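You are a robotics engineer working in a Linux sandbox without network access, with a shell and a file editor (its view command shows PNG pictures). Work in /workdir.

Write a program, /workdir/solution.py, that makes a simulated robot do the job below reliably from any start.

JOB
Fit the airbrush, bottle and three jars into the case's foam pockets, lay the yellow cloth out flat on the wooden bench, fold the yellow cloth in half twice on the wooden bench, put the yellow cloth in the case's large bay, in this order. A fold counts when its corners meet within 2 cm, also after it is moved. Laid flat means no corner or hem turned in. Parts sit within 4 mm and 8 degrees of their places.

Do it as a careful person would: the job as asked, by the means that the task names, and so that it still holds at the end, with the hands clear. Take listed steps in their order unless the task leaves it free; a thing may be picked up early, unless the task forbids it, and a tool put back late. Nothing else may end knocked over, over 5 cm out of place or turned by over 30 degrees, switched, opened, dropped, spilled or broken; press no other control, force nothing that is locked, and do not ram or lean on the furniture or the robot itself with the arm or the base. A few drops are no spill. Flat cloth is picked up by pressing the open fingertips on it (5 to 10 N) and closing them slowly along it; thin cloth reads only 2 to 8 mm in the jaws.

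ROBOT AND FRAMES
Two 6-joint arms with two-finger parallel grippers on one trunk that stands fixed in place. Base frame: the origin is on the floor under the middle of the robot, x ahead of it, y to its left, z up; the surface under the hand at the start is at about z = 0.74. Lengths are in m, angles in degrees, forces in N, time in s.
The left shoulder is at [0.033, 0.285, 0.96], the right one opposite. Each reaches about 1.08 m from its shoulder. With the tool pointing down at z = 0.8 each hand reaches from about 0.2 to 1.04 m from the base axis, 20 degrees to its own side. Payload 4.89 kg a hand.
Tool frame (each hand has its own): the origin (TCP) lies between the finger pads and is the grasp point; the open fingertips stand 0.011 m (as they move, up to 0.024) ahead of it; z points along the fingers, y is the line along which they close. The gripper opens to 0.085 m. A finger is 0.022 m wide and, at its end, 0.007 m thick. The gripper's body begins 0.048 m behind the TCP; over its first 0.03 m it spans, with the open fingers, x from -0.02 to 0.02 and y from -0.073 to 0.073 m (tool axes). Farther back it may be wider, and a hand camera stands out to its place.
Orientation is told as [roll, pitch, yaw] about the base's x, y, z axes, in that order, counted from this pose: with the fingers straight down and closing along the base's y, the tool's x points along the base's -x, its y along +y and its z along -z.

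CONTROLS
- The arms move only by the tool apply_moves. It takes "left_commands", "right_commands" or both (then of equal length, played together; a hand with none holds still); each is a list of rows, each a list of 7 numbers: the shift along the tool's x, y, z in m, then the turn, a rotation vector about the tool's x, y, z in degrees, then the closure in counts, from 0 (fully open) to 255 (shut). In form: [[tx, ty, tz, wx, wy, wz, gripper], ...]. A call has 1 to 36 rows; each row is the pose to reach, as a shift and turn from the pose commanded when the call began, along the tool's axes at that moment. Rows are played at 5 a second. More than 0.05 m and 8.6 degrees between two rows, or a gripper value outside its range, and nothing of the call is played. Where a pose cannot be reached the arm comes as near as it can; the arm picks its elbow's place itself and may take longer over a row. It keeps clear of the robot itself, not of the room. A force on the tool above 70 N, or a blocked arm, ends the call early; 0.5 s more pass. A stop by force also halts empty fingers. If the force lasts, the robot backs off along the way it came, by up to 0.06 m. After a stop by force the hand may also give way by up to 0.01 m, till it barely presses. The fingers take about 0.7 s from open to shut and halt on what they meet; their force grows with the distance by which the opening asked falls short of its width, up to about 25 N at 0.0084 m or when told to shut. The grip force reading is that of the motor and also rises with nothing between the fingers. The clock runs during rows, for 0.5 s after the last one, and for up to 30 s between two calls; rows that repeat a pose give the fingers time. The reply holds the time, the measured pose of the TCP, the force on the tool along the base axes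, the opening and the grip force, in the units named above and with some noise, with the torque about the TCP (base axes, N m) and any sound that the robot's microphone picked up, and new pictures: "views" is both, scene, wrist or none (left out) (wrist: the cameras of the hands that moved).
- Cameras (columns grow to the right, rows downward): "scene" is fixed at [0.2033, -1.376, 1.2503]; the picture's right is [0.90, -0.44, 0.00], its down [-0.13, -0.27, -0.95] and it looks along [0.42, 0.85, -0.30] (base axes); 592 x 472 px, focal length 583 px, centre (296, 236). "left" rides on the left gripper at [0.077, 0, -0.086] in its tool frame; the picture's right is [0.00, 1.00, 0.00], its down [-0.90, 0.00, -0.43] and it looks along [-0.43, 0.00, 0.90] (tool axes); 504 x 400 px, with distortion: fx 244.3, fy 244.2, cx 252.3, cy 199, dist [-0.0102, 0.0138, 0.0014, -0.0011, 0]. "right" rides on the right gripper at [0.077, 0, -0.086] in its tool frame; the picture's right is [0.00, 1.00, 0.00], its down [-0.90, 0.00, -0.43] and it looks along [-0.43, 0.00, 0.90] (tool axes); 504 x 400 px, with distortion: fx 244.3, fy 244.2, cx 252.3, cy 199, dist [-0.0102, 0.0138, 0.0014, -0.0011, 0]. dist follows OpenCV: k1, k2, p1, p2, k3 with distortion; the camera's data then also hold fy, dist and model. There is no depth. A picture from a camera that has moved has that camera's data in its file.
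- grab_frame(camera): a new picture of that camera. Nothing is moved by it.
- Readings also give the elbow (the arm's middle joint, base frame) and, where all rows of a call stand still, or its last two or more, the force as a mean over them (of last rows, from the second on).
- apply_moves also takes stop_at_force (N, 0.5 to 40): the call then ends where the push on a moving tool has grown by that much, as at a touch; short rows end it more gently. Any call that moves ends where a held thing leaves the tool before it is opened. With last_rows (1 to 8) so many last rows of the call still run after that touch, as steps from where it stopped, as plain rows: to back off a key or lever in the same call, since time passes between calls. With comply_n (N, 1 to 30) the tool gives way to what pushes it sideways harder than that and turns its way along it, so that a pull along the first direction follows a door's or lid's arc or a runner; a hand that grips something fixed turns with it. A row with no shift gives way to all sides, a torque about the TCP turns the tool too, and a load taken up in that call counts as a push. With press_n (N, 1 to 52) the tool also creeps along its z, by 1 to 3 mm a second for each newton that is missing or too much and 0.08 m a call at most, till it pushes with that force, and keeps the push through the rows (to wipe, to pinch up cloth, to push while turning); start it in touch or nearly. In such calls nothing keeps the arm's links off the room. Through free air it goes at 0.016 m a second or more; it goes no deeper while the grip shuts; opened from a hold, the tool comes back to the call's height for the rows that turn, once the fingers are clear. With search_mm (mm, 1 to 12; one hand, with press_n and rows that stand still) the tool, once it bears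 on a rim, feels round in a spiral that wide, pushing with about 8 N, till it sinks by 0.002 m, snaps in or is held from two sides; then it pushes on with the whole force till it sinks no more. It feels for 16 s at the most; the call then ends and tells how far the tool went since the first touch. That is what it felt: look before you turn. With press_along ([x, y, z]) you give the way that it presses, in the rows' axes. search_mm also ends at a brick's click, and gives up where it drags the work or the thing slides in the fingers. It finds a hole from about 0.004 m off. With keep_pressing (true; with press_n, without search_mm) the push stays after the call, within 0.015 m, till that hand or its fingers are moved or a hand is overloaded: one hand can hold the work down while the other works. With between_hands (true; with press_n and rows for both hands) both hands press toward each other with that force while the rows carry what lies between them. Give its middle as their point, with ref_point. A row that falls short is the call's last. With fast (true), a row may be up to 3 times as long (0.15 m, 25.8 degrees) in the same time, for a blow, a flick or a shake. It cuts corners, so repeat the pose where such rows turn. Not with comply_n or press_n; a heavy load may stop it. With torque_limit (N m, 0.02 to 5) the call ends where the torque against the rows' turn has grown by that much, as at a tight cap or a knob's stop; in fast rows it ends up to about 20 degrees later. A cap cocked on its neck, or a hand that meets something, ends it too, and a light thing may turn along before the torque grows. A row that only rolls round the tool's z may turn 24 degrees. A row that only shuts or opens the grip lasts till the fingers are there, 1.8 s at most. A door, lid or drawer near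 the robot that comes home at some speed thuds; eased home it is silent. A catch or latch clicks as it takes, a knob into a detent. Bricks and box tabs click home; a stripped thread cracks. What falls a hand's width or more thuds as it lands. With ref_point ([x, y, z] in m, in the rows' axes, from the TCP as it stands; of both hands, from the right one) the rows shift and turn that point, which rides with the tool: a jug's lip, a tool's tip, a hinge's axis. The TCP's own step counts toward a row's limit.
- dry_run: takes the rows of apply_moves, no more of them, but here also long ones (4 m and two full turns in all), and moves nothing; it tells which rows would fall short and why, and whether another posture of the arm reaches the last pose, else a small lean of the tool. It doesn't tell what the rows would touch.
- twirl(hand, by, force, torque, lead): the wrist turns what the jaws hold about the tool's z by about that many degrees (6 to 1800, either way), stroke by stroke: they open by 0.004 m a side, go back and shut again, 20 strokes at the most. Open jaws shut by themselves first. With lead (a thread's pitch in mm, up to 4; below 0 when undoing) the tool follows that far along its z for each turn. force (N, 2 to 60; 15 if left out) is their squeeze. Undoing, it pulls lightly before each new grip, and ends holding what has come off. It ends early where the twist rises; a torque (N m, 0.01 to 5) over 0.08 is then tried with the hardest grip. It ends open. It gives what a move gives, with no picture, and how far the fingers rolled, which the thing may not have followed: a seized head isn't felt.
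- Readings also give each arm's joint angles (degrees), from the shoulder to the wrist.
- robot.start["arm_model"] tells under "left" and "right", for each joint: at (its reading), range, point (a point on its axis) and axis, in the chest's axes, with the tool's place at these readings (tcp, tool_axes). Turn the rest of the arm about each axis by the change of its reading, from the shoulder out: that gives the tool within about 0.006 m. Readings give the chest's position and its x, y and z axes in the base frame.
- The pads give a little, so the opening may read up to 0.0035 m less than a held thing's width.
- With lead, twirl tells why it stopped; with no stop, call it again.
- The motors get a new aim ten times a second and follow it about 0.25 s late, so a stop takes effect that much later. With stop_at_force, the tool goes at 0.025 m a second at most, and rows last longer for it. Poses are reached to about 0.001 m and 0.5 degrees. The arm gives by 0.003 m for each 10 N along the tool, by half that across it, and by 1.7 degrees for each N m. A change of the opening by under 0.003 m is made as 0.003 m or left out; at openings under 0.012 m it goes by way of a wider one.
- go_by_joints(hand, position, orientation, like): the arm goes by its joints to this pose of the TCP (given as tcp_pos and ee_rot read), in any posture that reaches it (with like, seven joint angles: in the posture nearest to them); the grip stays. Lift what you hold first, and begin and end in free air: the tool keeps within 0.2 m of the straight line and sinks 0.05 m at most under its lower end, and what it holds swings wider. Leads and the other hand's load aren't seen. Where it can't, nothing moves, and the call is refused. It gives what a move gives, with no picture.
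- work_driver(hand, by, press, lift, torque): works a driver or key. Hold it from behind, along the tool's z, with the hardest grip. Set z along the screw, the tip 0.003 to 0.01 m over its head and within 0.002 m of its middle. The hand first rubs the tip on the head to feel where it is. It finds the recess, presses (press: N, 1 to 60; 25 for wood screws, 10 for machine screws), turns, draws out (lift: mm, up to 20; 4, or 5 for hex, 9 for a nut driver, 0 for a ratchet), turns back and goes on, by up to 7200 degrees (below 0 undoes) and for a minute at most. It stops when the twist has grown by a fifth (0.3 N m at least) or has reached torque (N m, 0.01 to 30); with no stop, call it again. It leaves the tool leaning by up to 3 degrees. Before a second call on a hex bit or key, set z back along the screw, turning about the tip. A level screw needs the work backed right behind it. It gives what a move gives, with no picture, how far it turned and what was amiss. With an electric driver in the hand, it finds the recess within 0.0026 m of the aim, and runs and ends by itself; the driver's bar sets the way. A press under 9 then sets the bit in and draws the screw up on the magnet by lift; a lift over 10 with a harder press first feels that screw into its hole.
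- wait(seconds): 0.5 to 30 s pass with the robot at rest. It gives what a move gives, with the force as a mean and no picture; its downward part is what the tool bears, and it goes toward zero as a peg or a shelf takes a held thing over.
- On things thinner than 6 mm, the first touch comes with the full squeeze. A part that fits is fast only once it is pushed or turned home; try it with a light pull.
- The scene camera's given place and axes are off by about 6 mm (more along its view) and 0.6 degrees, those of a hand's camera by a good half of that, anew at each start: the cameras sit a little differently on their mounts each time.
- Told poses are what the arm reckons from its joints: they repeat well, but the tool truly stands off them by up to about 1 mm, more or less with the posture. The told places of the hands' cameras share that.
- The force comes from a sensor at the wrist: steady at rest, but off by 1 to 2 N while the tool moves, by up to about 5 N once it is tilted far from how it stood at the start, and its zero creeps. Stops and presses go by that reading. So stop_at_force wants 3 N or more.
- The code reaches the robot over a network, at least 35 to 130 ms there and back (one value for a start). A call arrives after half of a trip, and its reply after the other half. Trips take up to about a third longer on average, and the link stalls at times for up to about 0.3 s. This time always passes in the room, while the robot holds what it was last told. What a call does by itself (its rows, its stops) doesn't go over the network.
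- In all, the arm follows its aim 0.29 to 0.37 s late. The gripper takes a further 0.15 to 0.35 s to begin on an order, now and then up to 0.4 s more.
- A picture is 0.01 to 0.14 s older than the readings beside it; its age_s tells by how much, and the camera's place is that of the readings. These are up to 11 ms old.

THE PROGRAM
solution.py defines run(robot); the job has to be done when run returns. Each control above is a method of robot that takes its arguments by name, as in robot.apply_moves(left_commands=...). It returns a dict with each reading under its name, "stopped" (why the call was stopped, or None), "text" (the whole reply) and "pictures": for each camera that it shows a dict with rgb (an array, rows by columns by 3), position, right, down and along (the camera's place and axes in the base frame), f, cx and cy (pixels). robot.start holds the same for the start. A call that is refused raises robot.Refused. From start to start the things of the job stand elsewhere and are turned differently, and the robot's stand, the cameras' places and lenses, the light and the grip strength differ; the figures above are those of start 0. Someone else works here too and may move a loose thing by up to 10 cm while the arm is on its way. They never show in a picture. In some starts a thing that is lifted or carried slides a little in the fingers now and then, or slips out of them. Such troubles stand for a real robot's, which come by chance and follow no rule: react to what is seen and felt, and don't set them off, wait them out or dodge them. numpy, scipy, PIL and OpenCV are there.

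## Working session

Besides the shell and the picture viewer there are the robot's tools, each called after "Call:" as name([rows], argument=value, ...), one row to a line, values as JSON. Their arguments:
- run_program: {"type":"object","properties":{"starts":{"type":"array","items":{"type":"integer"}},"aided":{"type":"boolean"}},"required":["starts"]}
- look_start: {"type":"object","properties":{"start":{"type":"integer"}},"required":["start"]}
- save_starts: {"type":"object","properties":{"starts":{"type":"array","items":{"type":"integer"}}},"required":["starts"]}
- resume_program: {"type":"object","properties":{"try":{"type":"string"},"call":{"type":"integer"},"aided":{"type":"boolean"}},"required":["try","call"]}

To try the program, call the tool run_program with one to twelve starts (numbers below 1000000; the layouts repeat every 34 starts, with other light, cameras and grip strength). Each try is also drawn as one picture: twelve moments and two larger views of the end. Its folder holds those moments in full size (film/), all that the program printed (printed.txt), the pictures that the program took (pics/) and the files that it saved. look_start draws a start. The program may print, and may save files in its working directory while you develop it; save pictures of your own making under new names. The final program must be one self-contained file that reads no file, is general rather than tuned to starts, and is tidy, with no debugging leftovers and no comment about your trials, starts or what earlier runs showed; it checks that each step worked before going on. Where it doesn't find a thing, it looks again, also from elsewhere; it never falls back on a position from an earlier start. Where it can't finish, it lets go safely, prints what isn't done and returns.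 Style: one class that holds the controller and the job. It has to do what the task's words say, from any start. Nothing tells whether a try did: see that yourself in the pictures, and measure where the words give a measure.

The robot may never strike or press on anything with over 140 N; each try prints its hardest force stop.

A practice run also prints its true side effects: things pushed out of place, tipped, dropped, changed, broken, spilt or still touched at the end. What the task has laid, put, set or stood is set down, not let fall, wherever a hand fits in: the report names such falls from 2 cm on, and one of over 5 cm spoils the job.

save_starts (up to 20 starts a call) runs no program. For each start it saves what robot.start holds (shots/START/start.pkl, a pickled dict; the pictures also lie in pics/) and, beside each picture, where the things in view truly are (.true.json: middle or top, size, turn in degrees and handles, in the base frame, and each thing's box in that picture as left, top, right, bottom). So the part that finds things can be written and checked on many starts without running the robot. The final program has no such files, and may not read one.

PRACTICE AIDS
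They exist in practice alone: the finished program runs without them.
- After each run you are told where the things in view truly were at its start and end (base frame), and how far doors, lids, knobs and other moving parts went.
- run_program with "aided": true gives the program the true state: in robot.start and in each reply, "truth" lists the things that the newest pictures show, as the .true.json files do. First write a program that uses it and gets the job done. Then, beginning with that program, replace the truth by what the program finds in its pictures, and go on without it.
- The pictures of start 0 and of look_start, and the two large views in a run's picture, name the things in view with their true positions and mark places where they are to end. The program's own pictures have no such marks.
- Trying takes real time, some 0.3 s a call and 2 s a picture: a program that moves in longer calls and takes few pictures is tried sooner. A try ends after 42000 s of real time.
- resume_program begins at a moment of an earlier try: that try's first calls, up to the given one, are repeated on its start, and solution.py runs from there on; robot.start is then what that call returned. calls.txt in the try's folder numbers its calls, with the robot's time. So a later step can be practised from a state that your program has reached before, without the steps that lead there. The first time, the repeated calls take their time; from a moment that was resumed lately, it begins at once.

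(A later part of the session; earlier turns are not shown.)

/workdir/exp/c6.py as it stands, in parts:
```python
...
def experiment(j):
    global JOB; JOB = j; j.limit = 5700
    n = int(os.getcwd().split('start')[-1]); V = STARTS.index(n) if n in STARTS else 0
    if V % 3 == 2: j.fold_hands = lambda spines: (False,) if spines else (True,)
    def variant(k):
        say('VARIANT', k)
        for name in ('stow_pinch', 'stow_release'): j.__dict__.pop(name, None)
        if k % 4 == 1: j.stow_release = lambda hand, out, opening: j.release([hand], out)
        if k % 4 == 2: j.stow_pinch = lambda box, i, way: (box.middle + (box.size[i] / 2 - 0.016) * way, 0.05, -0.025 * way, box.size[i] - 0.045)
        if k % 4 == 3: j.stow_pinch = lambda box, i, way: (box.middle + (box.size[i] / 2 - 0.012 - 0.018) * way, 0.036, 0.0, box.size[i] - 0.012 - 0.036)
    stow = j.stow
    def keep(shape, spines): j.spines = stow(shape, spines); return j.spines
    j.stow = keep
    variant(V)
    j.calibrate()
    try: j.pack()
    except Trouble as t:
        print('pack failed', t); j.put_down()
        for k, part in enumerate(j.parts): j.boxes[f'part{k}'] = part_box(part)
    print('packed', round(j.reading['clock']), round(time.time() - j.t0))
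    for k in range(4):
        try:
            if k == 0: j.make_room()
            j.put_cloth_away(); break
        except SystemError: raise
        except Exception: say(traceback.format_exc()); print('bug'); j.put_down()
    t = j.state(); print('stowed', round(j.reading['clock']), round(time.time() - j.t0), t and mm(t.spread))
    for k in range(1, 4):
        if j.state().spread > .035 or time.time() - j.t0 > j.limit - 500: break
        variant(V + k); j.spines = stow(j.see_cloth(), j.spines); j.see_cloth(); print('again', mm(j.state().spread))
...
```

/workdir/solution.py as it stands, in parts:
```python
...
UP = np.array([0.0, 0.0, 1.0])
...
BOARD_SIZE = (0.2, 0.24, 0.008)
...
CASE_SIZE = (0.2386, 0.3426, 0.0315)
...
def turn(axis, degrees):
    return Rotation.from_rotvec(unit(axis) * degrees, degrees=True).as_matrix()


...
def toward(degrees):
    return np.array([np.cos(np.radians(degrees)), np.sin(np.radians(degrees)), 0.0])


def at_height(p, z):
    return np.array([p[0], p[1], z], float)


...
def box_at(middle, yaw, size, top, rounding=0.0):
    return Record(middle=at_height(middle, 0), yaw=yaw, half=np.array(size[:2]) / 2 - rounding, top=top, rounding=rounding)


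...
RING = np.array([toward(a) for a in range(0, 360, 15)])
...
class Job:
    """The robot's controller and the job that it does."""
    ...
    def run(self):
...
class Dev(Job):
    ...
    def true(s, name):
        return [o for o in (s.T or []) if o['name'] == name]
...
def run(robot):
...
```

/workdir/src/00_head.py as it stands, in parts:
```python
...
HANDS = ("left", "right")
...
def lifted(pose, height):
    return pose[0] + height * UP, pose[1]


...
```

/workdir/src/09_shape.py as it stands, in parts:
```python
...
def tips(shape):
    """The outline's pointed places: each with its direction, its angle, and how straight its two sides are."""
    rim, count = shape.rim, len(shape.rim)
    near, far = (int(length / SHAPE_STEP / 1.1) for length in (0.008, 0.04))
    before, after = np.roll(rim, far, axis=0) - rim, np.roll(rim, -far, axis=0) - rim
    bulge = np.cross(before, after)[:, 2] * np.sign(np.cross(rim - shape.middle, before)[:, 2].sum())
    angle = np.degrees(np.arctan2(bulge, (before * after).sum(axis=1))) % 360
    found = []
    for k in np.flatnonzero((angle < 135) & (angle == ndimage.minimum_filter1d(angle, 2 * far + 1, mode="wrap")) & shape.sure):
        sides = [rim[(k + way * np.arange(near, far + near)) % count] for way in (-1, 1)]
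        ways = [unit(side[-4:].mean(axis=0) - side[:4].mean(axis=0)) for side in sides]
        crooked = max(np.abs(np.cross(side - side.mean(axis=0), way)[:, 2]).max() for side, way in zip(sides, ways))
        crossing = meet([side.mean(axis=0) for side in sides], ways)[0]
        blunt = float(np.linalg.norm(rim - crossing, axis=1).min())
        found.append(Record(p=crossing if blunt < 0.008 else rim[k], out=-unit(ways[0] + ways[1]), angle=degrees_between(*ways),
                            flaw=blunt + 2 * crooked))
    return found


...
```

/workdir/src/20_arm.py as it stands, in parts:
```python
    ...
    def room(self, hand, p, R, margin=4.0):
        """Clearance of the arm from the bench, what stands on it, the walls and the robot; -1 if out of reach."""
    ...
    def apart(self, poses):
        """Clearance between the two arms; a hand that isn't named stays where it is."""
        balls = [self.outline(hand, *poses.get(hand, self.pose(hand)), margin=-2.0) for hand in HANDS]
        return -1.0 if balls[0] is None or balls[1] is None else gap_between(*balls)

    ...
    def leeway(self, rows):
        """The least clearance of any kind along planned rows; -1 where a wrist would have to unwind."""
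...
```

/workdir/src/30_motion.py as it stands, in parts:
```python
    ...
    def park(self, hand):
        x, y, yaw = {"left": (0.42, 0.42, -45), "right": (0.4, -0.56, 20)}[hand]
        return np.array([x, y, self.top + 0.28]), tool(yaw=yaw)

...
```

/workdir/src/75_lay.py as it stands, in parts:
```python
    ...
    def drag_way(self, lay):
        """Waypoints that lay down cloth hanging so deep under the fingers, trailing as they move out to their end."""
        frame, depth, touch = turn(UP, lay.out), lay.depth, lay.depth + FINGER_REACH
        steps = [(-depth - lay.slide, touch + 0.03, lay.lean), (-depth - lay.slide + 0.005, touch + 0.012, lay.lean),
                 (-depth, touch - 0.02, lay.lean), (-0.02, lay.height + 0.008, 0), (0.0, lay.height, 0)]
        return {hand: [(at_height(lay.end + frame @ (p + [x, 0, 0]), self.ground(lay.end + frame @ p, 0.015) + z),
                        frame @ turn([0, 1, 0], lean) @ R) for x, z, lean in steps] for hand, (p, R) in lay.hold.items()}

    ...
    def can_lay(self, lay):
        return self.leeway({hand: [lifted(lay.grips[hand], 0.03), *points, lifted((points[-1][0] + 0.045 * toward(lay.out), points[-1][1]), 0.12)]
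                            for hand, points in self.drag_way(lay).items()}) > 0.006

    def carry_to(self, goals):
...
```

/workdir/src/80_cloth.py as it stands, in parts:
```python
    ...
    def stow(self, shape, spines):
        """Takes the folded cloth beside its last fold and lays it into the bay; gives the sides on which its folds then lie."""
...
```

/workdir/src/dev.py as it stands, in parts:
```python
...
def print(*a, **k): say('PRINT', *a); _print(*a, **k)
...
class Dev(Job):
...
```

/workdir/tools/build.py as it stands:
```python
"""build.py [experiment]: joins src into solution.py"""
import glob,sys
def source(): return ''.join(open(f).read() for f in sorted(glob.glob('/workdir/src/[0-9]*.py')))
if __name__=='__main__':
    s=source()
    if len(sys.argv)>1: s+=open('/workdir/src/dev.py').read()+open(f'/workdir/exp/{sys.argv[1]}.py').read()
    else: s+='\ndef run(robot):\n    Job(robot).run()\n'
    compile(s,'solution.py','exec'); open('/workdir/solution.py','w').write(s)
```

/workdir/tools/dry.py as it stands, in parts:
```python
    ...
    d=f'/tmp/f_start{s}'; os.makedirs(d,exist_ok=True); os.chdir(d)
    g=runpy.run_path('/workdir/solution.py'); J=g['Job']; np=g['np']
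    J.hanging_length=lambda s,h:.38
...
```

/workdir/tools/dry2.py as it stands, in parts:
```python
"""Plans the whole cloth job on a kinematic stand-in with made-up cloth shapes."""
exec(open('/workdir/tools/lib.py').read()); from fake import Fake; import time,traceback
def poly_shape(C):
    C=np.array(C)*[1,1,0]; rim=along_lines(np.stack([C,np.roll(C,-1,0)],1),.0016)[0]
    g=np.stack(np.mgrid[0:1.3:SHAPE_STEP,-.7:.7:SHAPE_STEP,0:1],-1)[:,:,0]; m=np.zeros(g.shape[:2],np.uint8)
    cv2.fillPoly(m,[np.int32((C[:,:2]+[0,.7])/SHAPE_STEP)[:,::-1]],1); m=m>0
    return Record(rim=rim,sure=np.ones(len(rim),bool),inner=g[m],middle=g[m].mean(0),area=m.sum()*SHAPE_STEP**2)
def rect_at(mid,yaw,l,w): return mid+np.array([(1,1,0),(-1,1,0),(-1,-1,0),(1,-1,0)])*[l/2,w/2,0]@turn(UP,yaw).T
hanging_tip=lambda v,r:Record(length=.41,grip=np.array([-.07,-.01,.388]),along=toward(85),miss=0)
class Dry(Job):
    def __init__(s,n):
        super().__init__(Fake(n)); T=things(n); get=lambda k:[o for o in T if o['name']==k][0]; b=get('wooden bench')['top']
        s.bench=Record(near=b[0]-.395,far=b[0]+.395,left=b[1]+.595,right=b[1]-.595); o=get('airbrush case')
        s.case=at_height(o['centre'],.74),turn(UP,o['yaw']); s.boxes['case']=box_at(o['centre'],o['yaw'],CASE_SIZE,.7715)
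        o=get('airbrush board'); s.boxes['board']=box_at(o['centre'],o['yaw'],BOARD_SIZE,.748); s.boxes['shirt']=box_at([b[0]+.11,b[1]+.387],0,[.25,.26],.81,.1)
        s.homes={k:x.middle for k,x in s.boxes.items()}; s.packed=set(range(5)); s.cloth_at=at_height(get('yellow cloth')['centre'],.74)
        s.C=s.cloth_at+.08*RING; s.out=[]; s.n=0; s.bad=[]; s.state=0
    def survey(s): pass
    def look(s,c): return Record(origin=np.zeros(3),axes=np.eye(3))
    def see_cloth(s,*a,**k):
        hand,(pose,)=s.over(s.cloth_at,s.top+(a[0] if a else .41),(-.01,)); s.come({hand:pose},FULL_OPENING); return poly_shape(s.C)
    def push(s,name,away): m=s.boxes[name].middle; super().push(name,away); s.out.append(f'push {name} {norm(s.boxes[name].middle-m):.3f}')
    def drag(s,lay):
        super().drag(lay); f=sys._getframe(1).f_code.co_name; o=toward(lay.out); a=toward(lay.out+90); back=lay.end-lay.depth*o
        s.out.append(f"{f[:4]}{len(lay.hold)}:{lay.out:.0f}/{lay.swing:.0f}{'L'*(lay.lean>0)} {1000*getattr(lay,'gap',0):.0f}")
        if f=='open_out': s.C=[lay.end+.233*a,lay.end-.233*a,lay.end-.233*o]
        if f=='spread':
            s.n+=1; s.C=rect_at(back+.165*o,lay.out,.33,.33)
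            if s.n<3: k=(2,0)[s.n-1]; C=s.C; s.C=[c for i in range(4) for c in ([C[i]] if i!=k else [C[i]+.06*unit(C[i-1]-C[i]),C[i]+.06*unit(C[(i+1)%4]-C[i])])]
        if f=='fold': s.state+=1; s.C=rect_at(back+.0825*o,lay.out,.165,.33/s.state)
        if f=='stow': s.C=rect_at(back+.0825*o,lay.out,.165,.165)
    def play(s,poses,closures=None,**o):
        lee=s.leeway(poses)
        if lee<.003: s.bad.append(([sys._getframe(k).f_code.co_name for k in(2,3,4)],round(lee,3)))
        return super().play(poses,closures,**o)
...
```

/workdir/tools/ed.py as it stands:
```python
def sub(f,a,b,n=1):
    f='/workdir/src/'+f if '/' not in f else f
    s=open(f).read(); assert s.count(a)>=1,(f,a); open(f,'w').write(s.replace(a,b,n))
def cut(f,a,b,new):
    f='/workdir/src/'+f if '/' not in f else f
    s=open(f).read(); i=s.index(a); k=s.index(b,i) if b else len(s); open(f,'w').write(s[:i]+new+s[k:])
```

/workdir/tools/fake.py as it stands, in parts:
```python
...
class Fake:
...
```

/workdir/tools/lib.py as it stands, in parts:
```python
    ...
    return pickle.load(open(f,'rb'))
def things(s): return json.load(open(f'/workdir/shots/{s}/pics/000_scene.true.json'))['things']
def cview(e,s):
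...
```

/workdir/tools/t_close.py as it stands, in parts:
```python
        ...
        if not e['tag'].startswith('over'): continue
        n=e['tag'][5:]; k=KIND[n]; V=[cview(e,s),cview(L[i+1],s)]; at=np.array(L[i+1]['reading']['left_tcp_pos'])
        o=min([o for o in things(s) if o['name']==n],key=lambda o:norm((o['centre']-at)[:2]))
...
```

```bash
mkdir -p /tmp/t/x_start3; cd /tmp/t/x_start3; cat > /tmp/t.py <<'EOF'
import sys; sys.path.insert(0,'/workdir/tools')
from fake import Fake
exec(open('/workdir/solution.py').read())
src=open('/workdir/tools/dry2.py').read()
exec(src[src.index('def poly_shape'):src.index('class Dry')])
things=lambda s: json.load(open(f'/workdir/shots/{s}/pics/000_scene.true.json'))['things']
_see=Job.see_cloth; _drag=Job.drag
def see(s,*a,**k): s.look('left'); return poly_shape(s.C)
Job.see_cloth=see
def drag(s,lay):
    _drag(s,lay); f=sys._getframe(2).f_code.co_name; o=toward(lay.out); a=toward(lay.out+90); back=lay.end-lay.depth*o
    if f=='open_out': s.C=[lay.end+.233*a,lay.end-.233*a,lay.end-.233*o]
    if f=='spread': s.C=rect_at(back+.165*o,lay.out,.33,.33)
    if f=='fold': s.st+=1; s.C=rect_at(back+.0825*o,lay.out,.165,.33/s.st)
    if f=='stow': s.C=rect_at(back+.0825*o,lay.out,.165,.165)
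Job.drag=drag
def pack(s):
    T=things(3); get=lambda k:[o for o in T if o['name']==k][0]; b=get('wooden bench')['top']
    s.bench=Record(near=b[0]-.395,far=b[0]+.395,left=b[1]+.595,right=b[1]-.595); o=get('airbrush case')
    s.case=at_height(o['centre'],.74),turn(UP,o['yaw']); s.boxes['case']=box_at(o['centre'],o['yaw'],CASE_SIZE,.7715)
    o=get('airbrush board'); s.boxes['board']=box_at(o['centre'],o['yaw'],BOARD_SIZE,.748); s.boxes['shirt']=box_at([b[0]+.11,b[1]+.387],0,[.25,.26],.81,.1)
    s.homes={k:x.middle for k,x in s.boxes.items()}; s.packed=set(range(5)); s.cloth_at=at_height(get('yellow cloth')['centre'],.74); s.C=s.cloth_at+.08*RING; s.st=0
Job.pack=pack; Job.calibrate=lambda s:None; Job.survey=lambda s:None
run(Fake(3))
EOF
python3 /tmp/t.py; grep -vE "^ " dev.txt | cut -c1-200 | head -70; grep -E "^   \[" dev.txt | sed -n 3,5p
```

```text
packed 0 0
trying again: the hands have no room to carry the cloth to the bay
trying again: the hands have no room to carry the cloth to the bay
trying again: the hands have no room to carry the cloth to the bay
trying again: the hands have no room to carry the cloth to the bay
trying again: the hands have no room to carry the cloth to the bay
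trying again: the hands have no room to carry the cloth to the bay
trying again: the hands have no room to carry the cloth to the bay
trying again: the hands have no room to carry the cloth to the bay
trying again: the hands have no room to carry the cloth to the bay
trying again: the hands have no room to carry the cloth to the bay
trying again: the hands have no room to carry the cloth to the bay
trying again: the hands have no room to carry the cloth to the bay
trying again: the hands have no room to carry the cloth to the bay
trying again: the hands have no room to carry the cloth to the bay
trying again: the hands have no room to carry the cloth to the bay
trying again: the hands have no room to carry the cloth to the bay
trying again: the hands have no room to carry the cloth to the bay
trying again: the hands have no room to carry the cloth to the bay
trying again: the hands have no room to carry the cloth to the bay
trying again: the hands have no room to carry the cloth to the bay
trying again: the hands have no room to carry the cloth to the bay
trying again: the hands have no room to carry the cloth to the bay
trying again: the hands have no room to carry the cloth to the bay
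trying again: the hands have no room to carry the cloth to the bay
trying again: the hands have no room to carry the cloth to the bay
trying again: the hands have no room to carry the cloth to the bay
trying again: the hands have no room to carry the cloth to the bay
trying again: the hands have no room to carry the cloth to the bay
trying again: the hands have no room to carry the cloth to the bay
trying again: the hands have no room to carry the cloth to the bay
trying again: the hands have no room to carry the cloth to the bay
trying again: the hands have no room to carry the cloth to the bay
trying again: the hands have no room to carry the cloth to the bay
trying again: the hands have no room to carry the cloth to the bay
trying again: the hands have no room to carry the cloth to the bay
trying again: the hands have no room to carry the cloth to the bay
trying again: the hands have no room to carry the cloth to the bay
bug
bug
bug
bug
stowed 8924 407 239.2
VARIANT 1
PRINT packed 0 0
SHAPE 0 area 0.19 sure 1.00 size [148.7 148.7] ex 5.8 lack 16.9 blunt [24.7 24.7 24.7 24.7] tips []
TRUE seen open 0.21 sides [127. 184.  85. 123.] diag [ 92. 239.] z [ 1.  4. 57.  1.]
NEAT 0 0 seen False true False
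PINCH bite True [('l', [580.0, 167.0], 121)] l c2 [16. 50. -8.] w=2.0
TIP left len 0.410 miss 0.000 grip [-70. -10. 388.] along 85 true [ 70. -26. 519.] l c2 [ 90.  44. 463.] w=2.0
TOOKTIP True l c2 [ 95.  30. 501.] w=2.0 | r c1 [170.  13.  18.] w=2.0
TIP right len 0.410 miss 0.000 grip [-70. -10. 388.] along 85 true [-38.  62. 519.] r c2 [-110.   74.  463.] w=2.0
TOOKTIP True l c2 [110.  38. -59.] w=2.0 | r c2 [-100.   86.  471.] w=2.0
STRETCH 0.369 l c2 [-53.   1. 323.] w=2.0 | r c1 [-145.  -40.  376.] w=2.0
DRAG open_out ['left', 'right'] end [0.7    0.1375] out 20 swing 20 lean 0 gap 0.042
TRUE hanging open 0.21 sides [127. 184.  85. 123.] diag [ 92. 239.] z [ 1.  4. 57.  1.]
TRUE dragged open 0.21 sides [127. 184.  85. 123.] diag [ 92. 239.] z [ 1.  4. 57.  1.]
SHAPE 15 area 0.51 sure 1.00 size [169.7 390.7] ex 64.2 lack 64.5 blunt [ 0.8 91.8 91.8  0.8] tips [(45, 1), (45, 1), (90, 1)]
TRUE seen open 0.21 sides [127. 184.  85. 123.] diag [ 92. 239.] z [ 1.  4. 57.  1.]
PINCH spread True [('l', [512.0, 86.0], 65)] l c0 [23. 44. 50.] w=2.0
STRETCH 0.279 l c2 [ -49. -432.  135.] w=2.0 | r c1 [-56. 381. 212.] w=2.0
DRAG spread ['left', 'right'] end [0.5125 0.1125] out -180 swing -72 lean 22 gap 0.004
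TRUE hanging open 0.21 sides [127. 184.  85. 123.] diag [ 92. 239.] z [ 1.  4. 57.  1.]
TRUE dragged open 0.21 sides [127. 184.  85. 123.] diag [ 92. 239.] z [ 1.  4. 57.  1.]
SHAPE 20 area 1.01 sure 1.00 size [331.5 331.5] ex 0.0 lack 0.0 blunt [0.8 0.8 0.8 0.8] tips [(90, 1), (90, 1), (90, 1), (90, 1), (90, 1)]
TRUE seen open 0.21 sides [127. 184.  85. 123.] diag [ 92. 239.] z [ 1.  4. 57.  1.]
NEAT 0 1 seen True true False
PINCH fold True [('l', [781.0, 112.0], 90), ('r', [494.0, 112.0], 90)] l c1 [201. -82.  47.] w=2.0 | r c0 [-16.  24.  50.] w=2.0
DRAG fold ['left', 'right'] end [0.6375 0.1625] out 90 swing 0 lean 0 gap 0.042
TRUE hanging open 0.21 sides [127. 184.  85. 123.] diag [ 92. 239.] z [ 1.  4. 57.  1.]
TRUE dragged open 0.21 sides [127. 184.  85. 123.] diag [ 92. 239.] z [ 1.  4. 57.  1.]
SHAPE 24 area 0.51 sure 1.00 size [331.5 166.5] ex 0.0 lack 0.0 blunt [0.8 0.8 0.8 0.8] tips [(90, 1), (90, 1), (90, 1), (90, 1), (90, 1)]
TRUE seen open 0.21 sides [127. 184.  85. 123.] diag [ 92. 239.] z [ 1.  4. 57.  1.]
NEAT 1 1 seen True true False
PINCH fold True [('l', [638.0, 166.0], 0), ('r', [638.0, 44.0], 180)] l c2 [ 36. -96.  -6.] w=2.0 | r c1 [14. 58. 47.] w=2.0
DRAG fold ['left', 'right'] end [0.6875 0.0875] out 0 swing 0 lean 0 gap 0.081
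TRUE hanging open 0.21 sides [127. 184.  85. 123.] diag [ 92. 239.] z [ 1.  4. 57.  1.]
TRUE dragged open 0.21 sides [127. 184.  85. 123.] diag [ 92. 239.] z [ 1.  4. 57.  1.]
SHAPE 28 area 0.25 sure 1.00 size [166.5 166.5] ex 0.0 lack 0.0 blunt [0.8 0.8 0.8 0.8] tips [(90, 1), (90, 1), (90, 1), (90, 1), (90, 1)]
TRUE seen open 0.21 sides [127. 184.  85. 123.] diag [ 92. 239.] z [ 1.  4. 57.  1.]
NEAT 2 1 seen True true False
PRINT trying again: the hands have no room to carry the cloth to the bay
SHAPE 29 area 0.25 sure 1.00 size [166.5 166.5] ex 0.0 lack 0.0 blunt [0.8 0.8 0.8 0.8] tips [(90, 1), (90, 1), (90, 1), (90, 1), (90, 1)]
TRUE seen open 0.21 sides [127. 184.  85. 123.] diag [ 92. 239.] z [ 1.  4. 57.  1.]
NEAT 2 1 seen True true False
PRINT trying again: the hands have no room to carry the cloth to the bay
SHAPE 30 area 0.25 sure 1.00 size [166.5 166.5] ex 0.0 lack 0.0 blunt [0.8 0.8 0.8 0.8] tips [(90, 1), (90, 1), (90, 1), (90, 1), (90, 1)]
TRUE seen open 0.21 sides [127. 184.  85. 123.] diag [ 92. 239.] z [ 1.  4. 57.  1.]
NEAT 2 1 seen True true False
PRINT trying again: the hands have no room to carry the cloth to the bay
SHAPE 31 area 0.25 sure 1.00 size [166.5 166.5] ex 0.0 lack 0.0 blunt [0.8 0.8 0.8 0.8] tips [(90, 1), (90, 1), (90, 1), (90, 1), (90, 1)]
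TRUE seen open 0.21 sides [127. 184.  85. 123.] diag [ 92. 239.] z [ 1.  4. 57.  1.]
NEAT 2 1 seen True true False
PRINT trying again: the hands have no room to carry the cloth to the bay
SHAPE 32 area 0.25 sure 1.00 size [166.5 166.5] ex 0.0 lack 0.0 blunt [0.8 0.8 0.8 0.8] tips [(90, 1), (90, 1), (90, 1), (90, 1), (90, 1)]
TRUE seen open 0.21 sides [127. 184.  85. 123.] diag [ 92. 239.] z [ 1.  4. 57.  1.]
NEAT 2 1 seen True true False
PRINT trying again: the hands have no room to carry the cloth to the bay
SHAPE 33 area 0.25 sure 1.00 size [166.5 166.5] ex 0.0 lack 0.0 blunt [0.8 0.8 0.8 0.8] tips [(90, 1), (90, 1), (90, 1), (90, 1), (90, 1)]
TRUE seen open 0.21 sides [127. 184.  85. 123.] diag [ 92. 239.] z [ 1.  4. 57.  1.]
NEAT 2 1 seen True true False
PRINT trying again: the hands have no room to carry the cloth to the bay
SHAPE 34 area 0.25 sure 1.00 size [166.5 166.5] ex 0.0 lack 0.0 blunt [0.8 0.8 0.8 0.8] tips [(90, 1), (90, 1), (90, 1), (90, 1), (90, 1)]
TRUE seen open 0.21 sides [127. 184.  85. 123.] diag [ 92. 239.] z [ 1.  4. 57.  1.]
NEAT 2 1 seen True true False
PRINT trying again: the hands have no room to carry the cloth to the bay
SHAPE 35 area 0.25 sure 1.00 size [166.5 166.5] ex 0.0 lack 0.0 blunt [0.8 0.8 0.8 0.8] tips [(90, 1), (90, 1), (90, 1), (90, 1), (90, 1)]
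TRUE seen open 0.21 sides [127. 184.  85. 123.] diag [ 92. 239.] z [ 1.  4. 57.  1.]
NEAT 2 1 seen True true False
PRINT trying again: the hands have no room to carry the cloth to the bay
SHAPE 36 area 0.25 sure 1.00 size [166.5 166.5] ex 0.0 lack 0.0 blunt [0.8 0.8 0.8 0.8] tips [(90, 1), (90, 1), (90, 1), (90, 1), (90, 1)]
TRUE seen open 0.21 sides [127. 184.  85. 123.] diag [ 92. 239.] z [ 1.  4. 57.  1.]
NEAT 2 1 seen True true False
   [5 7/2] l [0.5805, 0.167, 0.764] [0.0, 0.0, 30.6] w=0.0599 F=[0.0, 0.0, 0.0] move pinch lee 0.056 
   [6 9/2] l [0.5805, 0.167, 0.764] [0.0, 0.0, 30.6] w=0.0599 F=[0.0, 0.0, 0.0] T=[0.0, 0.0, 0.0] press pinch lee 0.056 
   [7 12/2] l [0.5805, 0.167, 0.764] [0.0, 0.0, 30.6] w=0.002 F=[0.0, 0.0, 0.0] T=[0.0, 0.0, 0.0] pinch pinch lee 0.056 
```

```bash
cd /tmp/t/x_start3; cat > /tmp/t2.py <<'EOF'
exec(open('/tmp/t.py').read().replace('run(Fake(3))',''))
j=Dev(Fake(3)); pack(j); print(j.case)
C=rect_at(np.array([.6875-.14+.0825,.0875,0]),0,.165,.165); sh=poly_shape(C)
_c=j.can_lay
def cl(lay):
    w=j.drag_way(lay); h,=w; pts=[lifted(lay.grips[h],.03),*w[h],lifted((w[h][-1][0]+.045*toward(lay.out),w[h][-1][1]),.12)]
    print(h,round(lay.out),round(lay.swing),[round(j.room(h,*p,margin=2),3) for p in pts],[round(j.apart({h:p}),3) for p in pts]); return _c(lay)
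j.can_lay=cl
j.reading.update({'left_tcp_pos':[.6,.1,1.15]})
j.stow(sh,[toward(90),toward(0)])
EOF
python3 /tmp/t2.py 2>&1 | tail -40
```

```text
(array([ 0.515, -0.246,  0.74 ]), array([[ 0.9703,  0.2419,  0.    ],
       [-0.2419,  0.9703,  0.    ],
       [ 0.    ,  0.    ,  1.    ]]))
right -14 -14 [0.083, 0.163, 0.145, 0.113, 0.053, 0.045, 0.165] [0.054, 0.205, 0.207, 0.206, 0.21, 0.214, 0.184]
```

```bash
cd /workdir; cat > /tmp/e.py <<'EOF'
exec(open('/workdir/tools/ed.py').read())
sub('src/75_lay.py','''        return self.leeway({hand: [lifted(lay.grips[hand], 0.03), *points, lifted((points[-1][0] + 0.045 * toward(lay.out), points[-1][1]), 0.12)]
                            for hand, points in self.drag_way(lay).items()}) > 0.006
''','''        rows = {hand: [lifted(lay.grips[hand], 0.03), *points, lifted((points[-1][0] + 0.045 * toward(lay.out), points[-1][1]), 0.12)]
                for hand, points in self.drag_way(lay).items()}
        return self.leeway({hand: rows.get(hand, [self.park(hand)] * 7) for hand in HANDS}) > 0.006
''')
sub('src/09_shape.py','''    angle = np.degrees(np.arctan2(bulge, (before * after).sum(axis=1))) % 360
''','''    angle = np.degrees(np.arctan2(bulge, (before * after).sum(axis=1))) % 360 + 1e-6 * np.arange(count)
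''')
sub('exp/c6.py',"        except SystemError: raise\n","        except (SystemError, Trouble): raise\n")
EOF
python3 /tmp/e.py; python3 tools/build.py c6; cd /tmp/t/x_start3; python3 /tmp/t.py | head -8; tail -3 dev.txt
```

```text
packed 0 0
stowed 206 11 239.2
PRINT stowed 206 11 239.2
TIME 11 {'wait': 0, 'grab_frame': 0, 'apply_moves': 0} cpu 12 pictures 33
MEM 177
```

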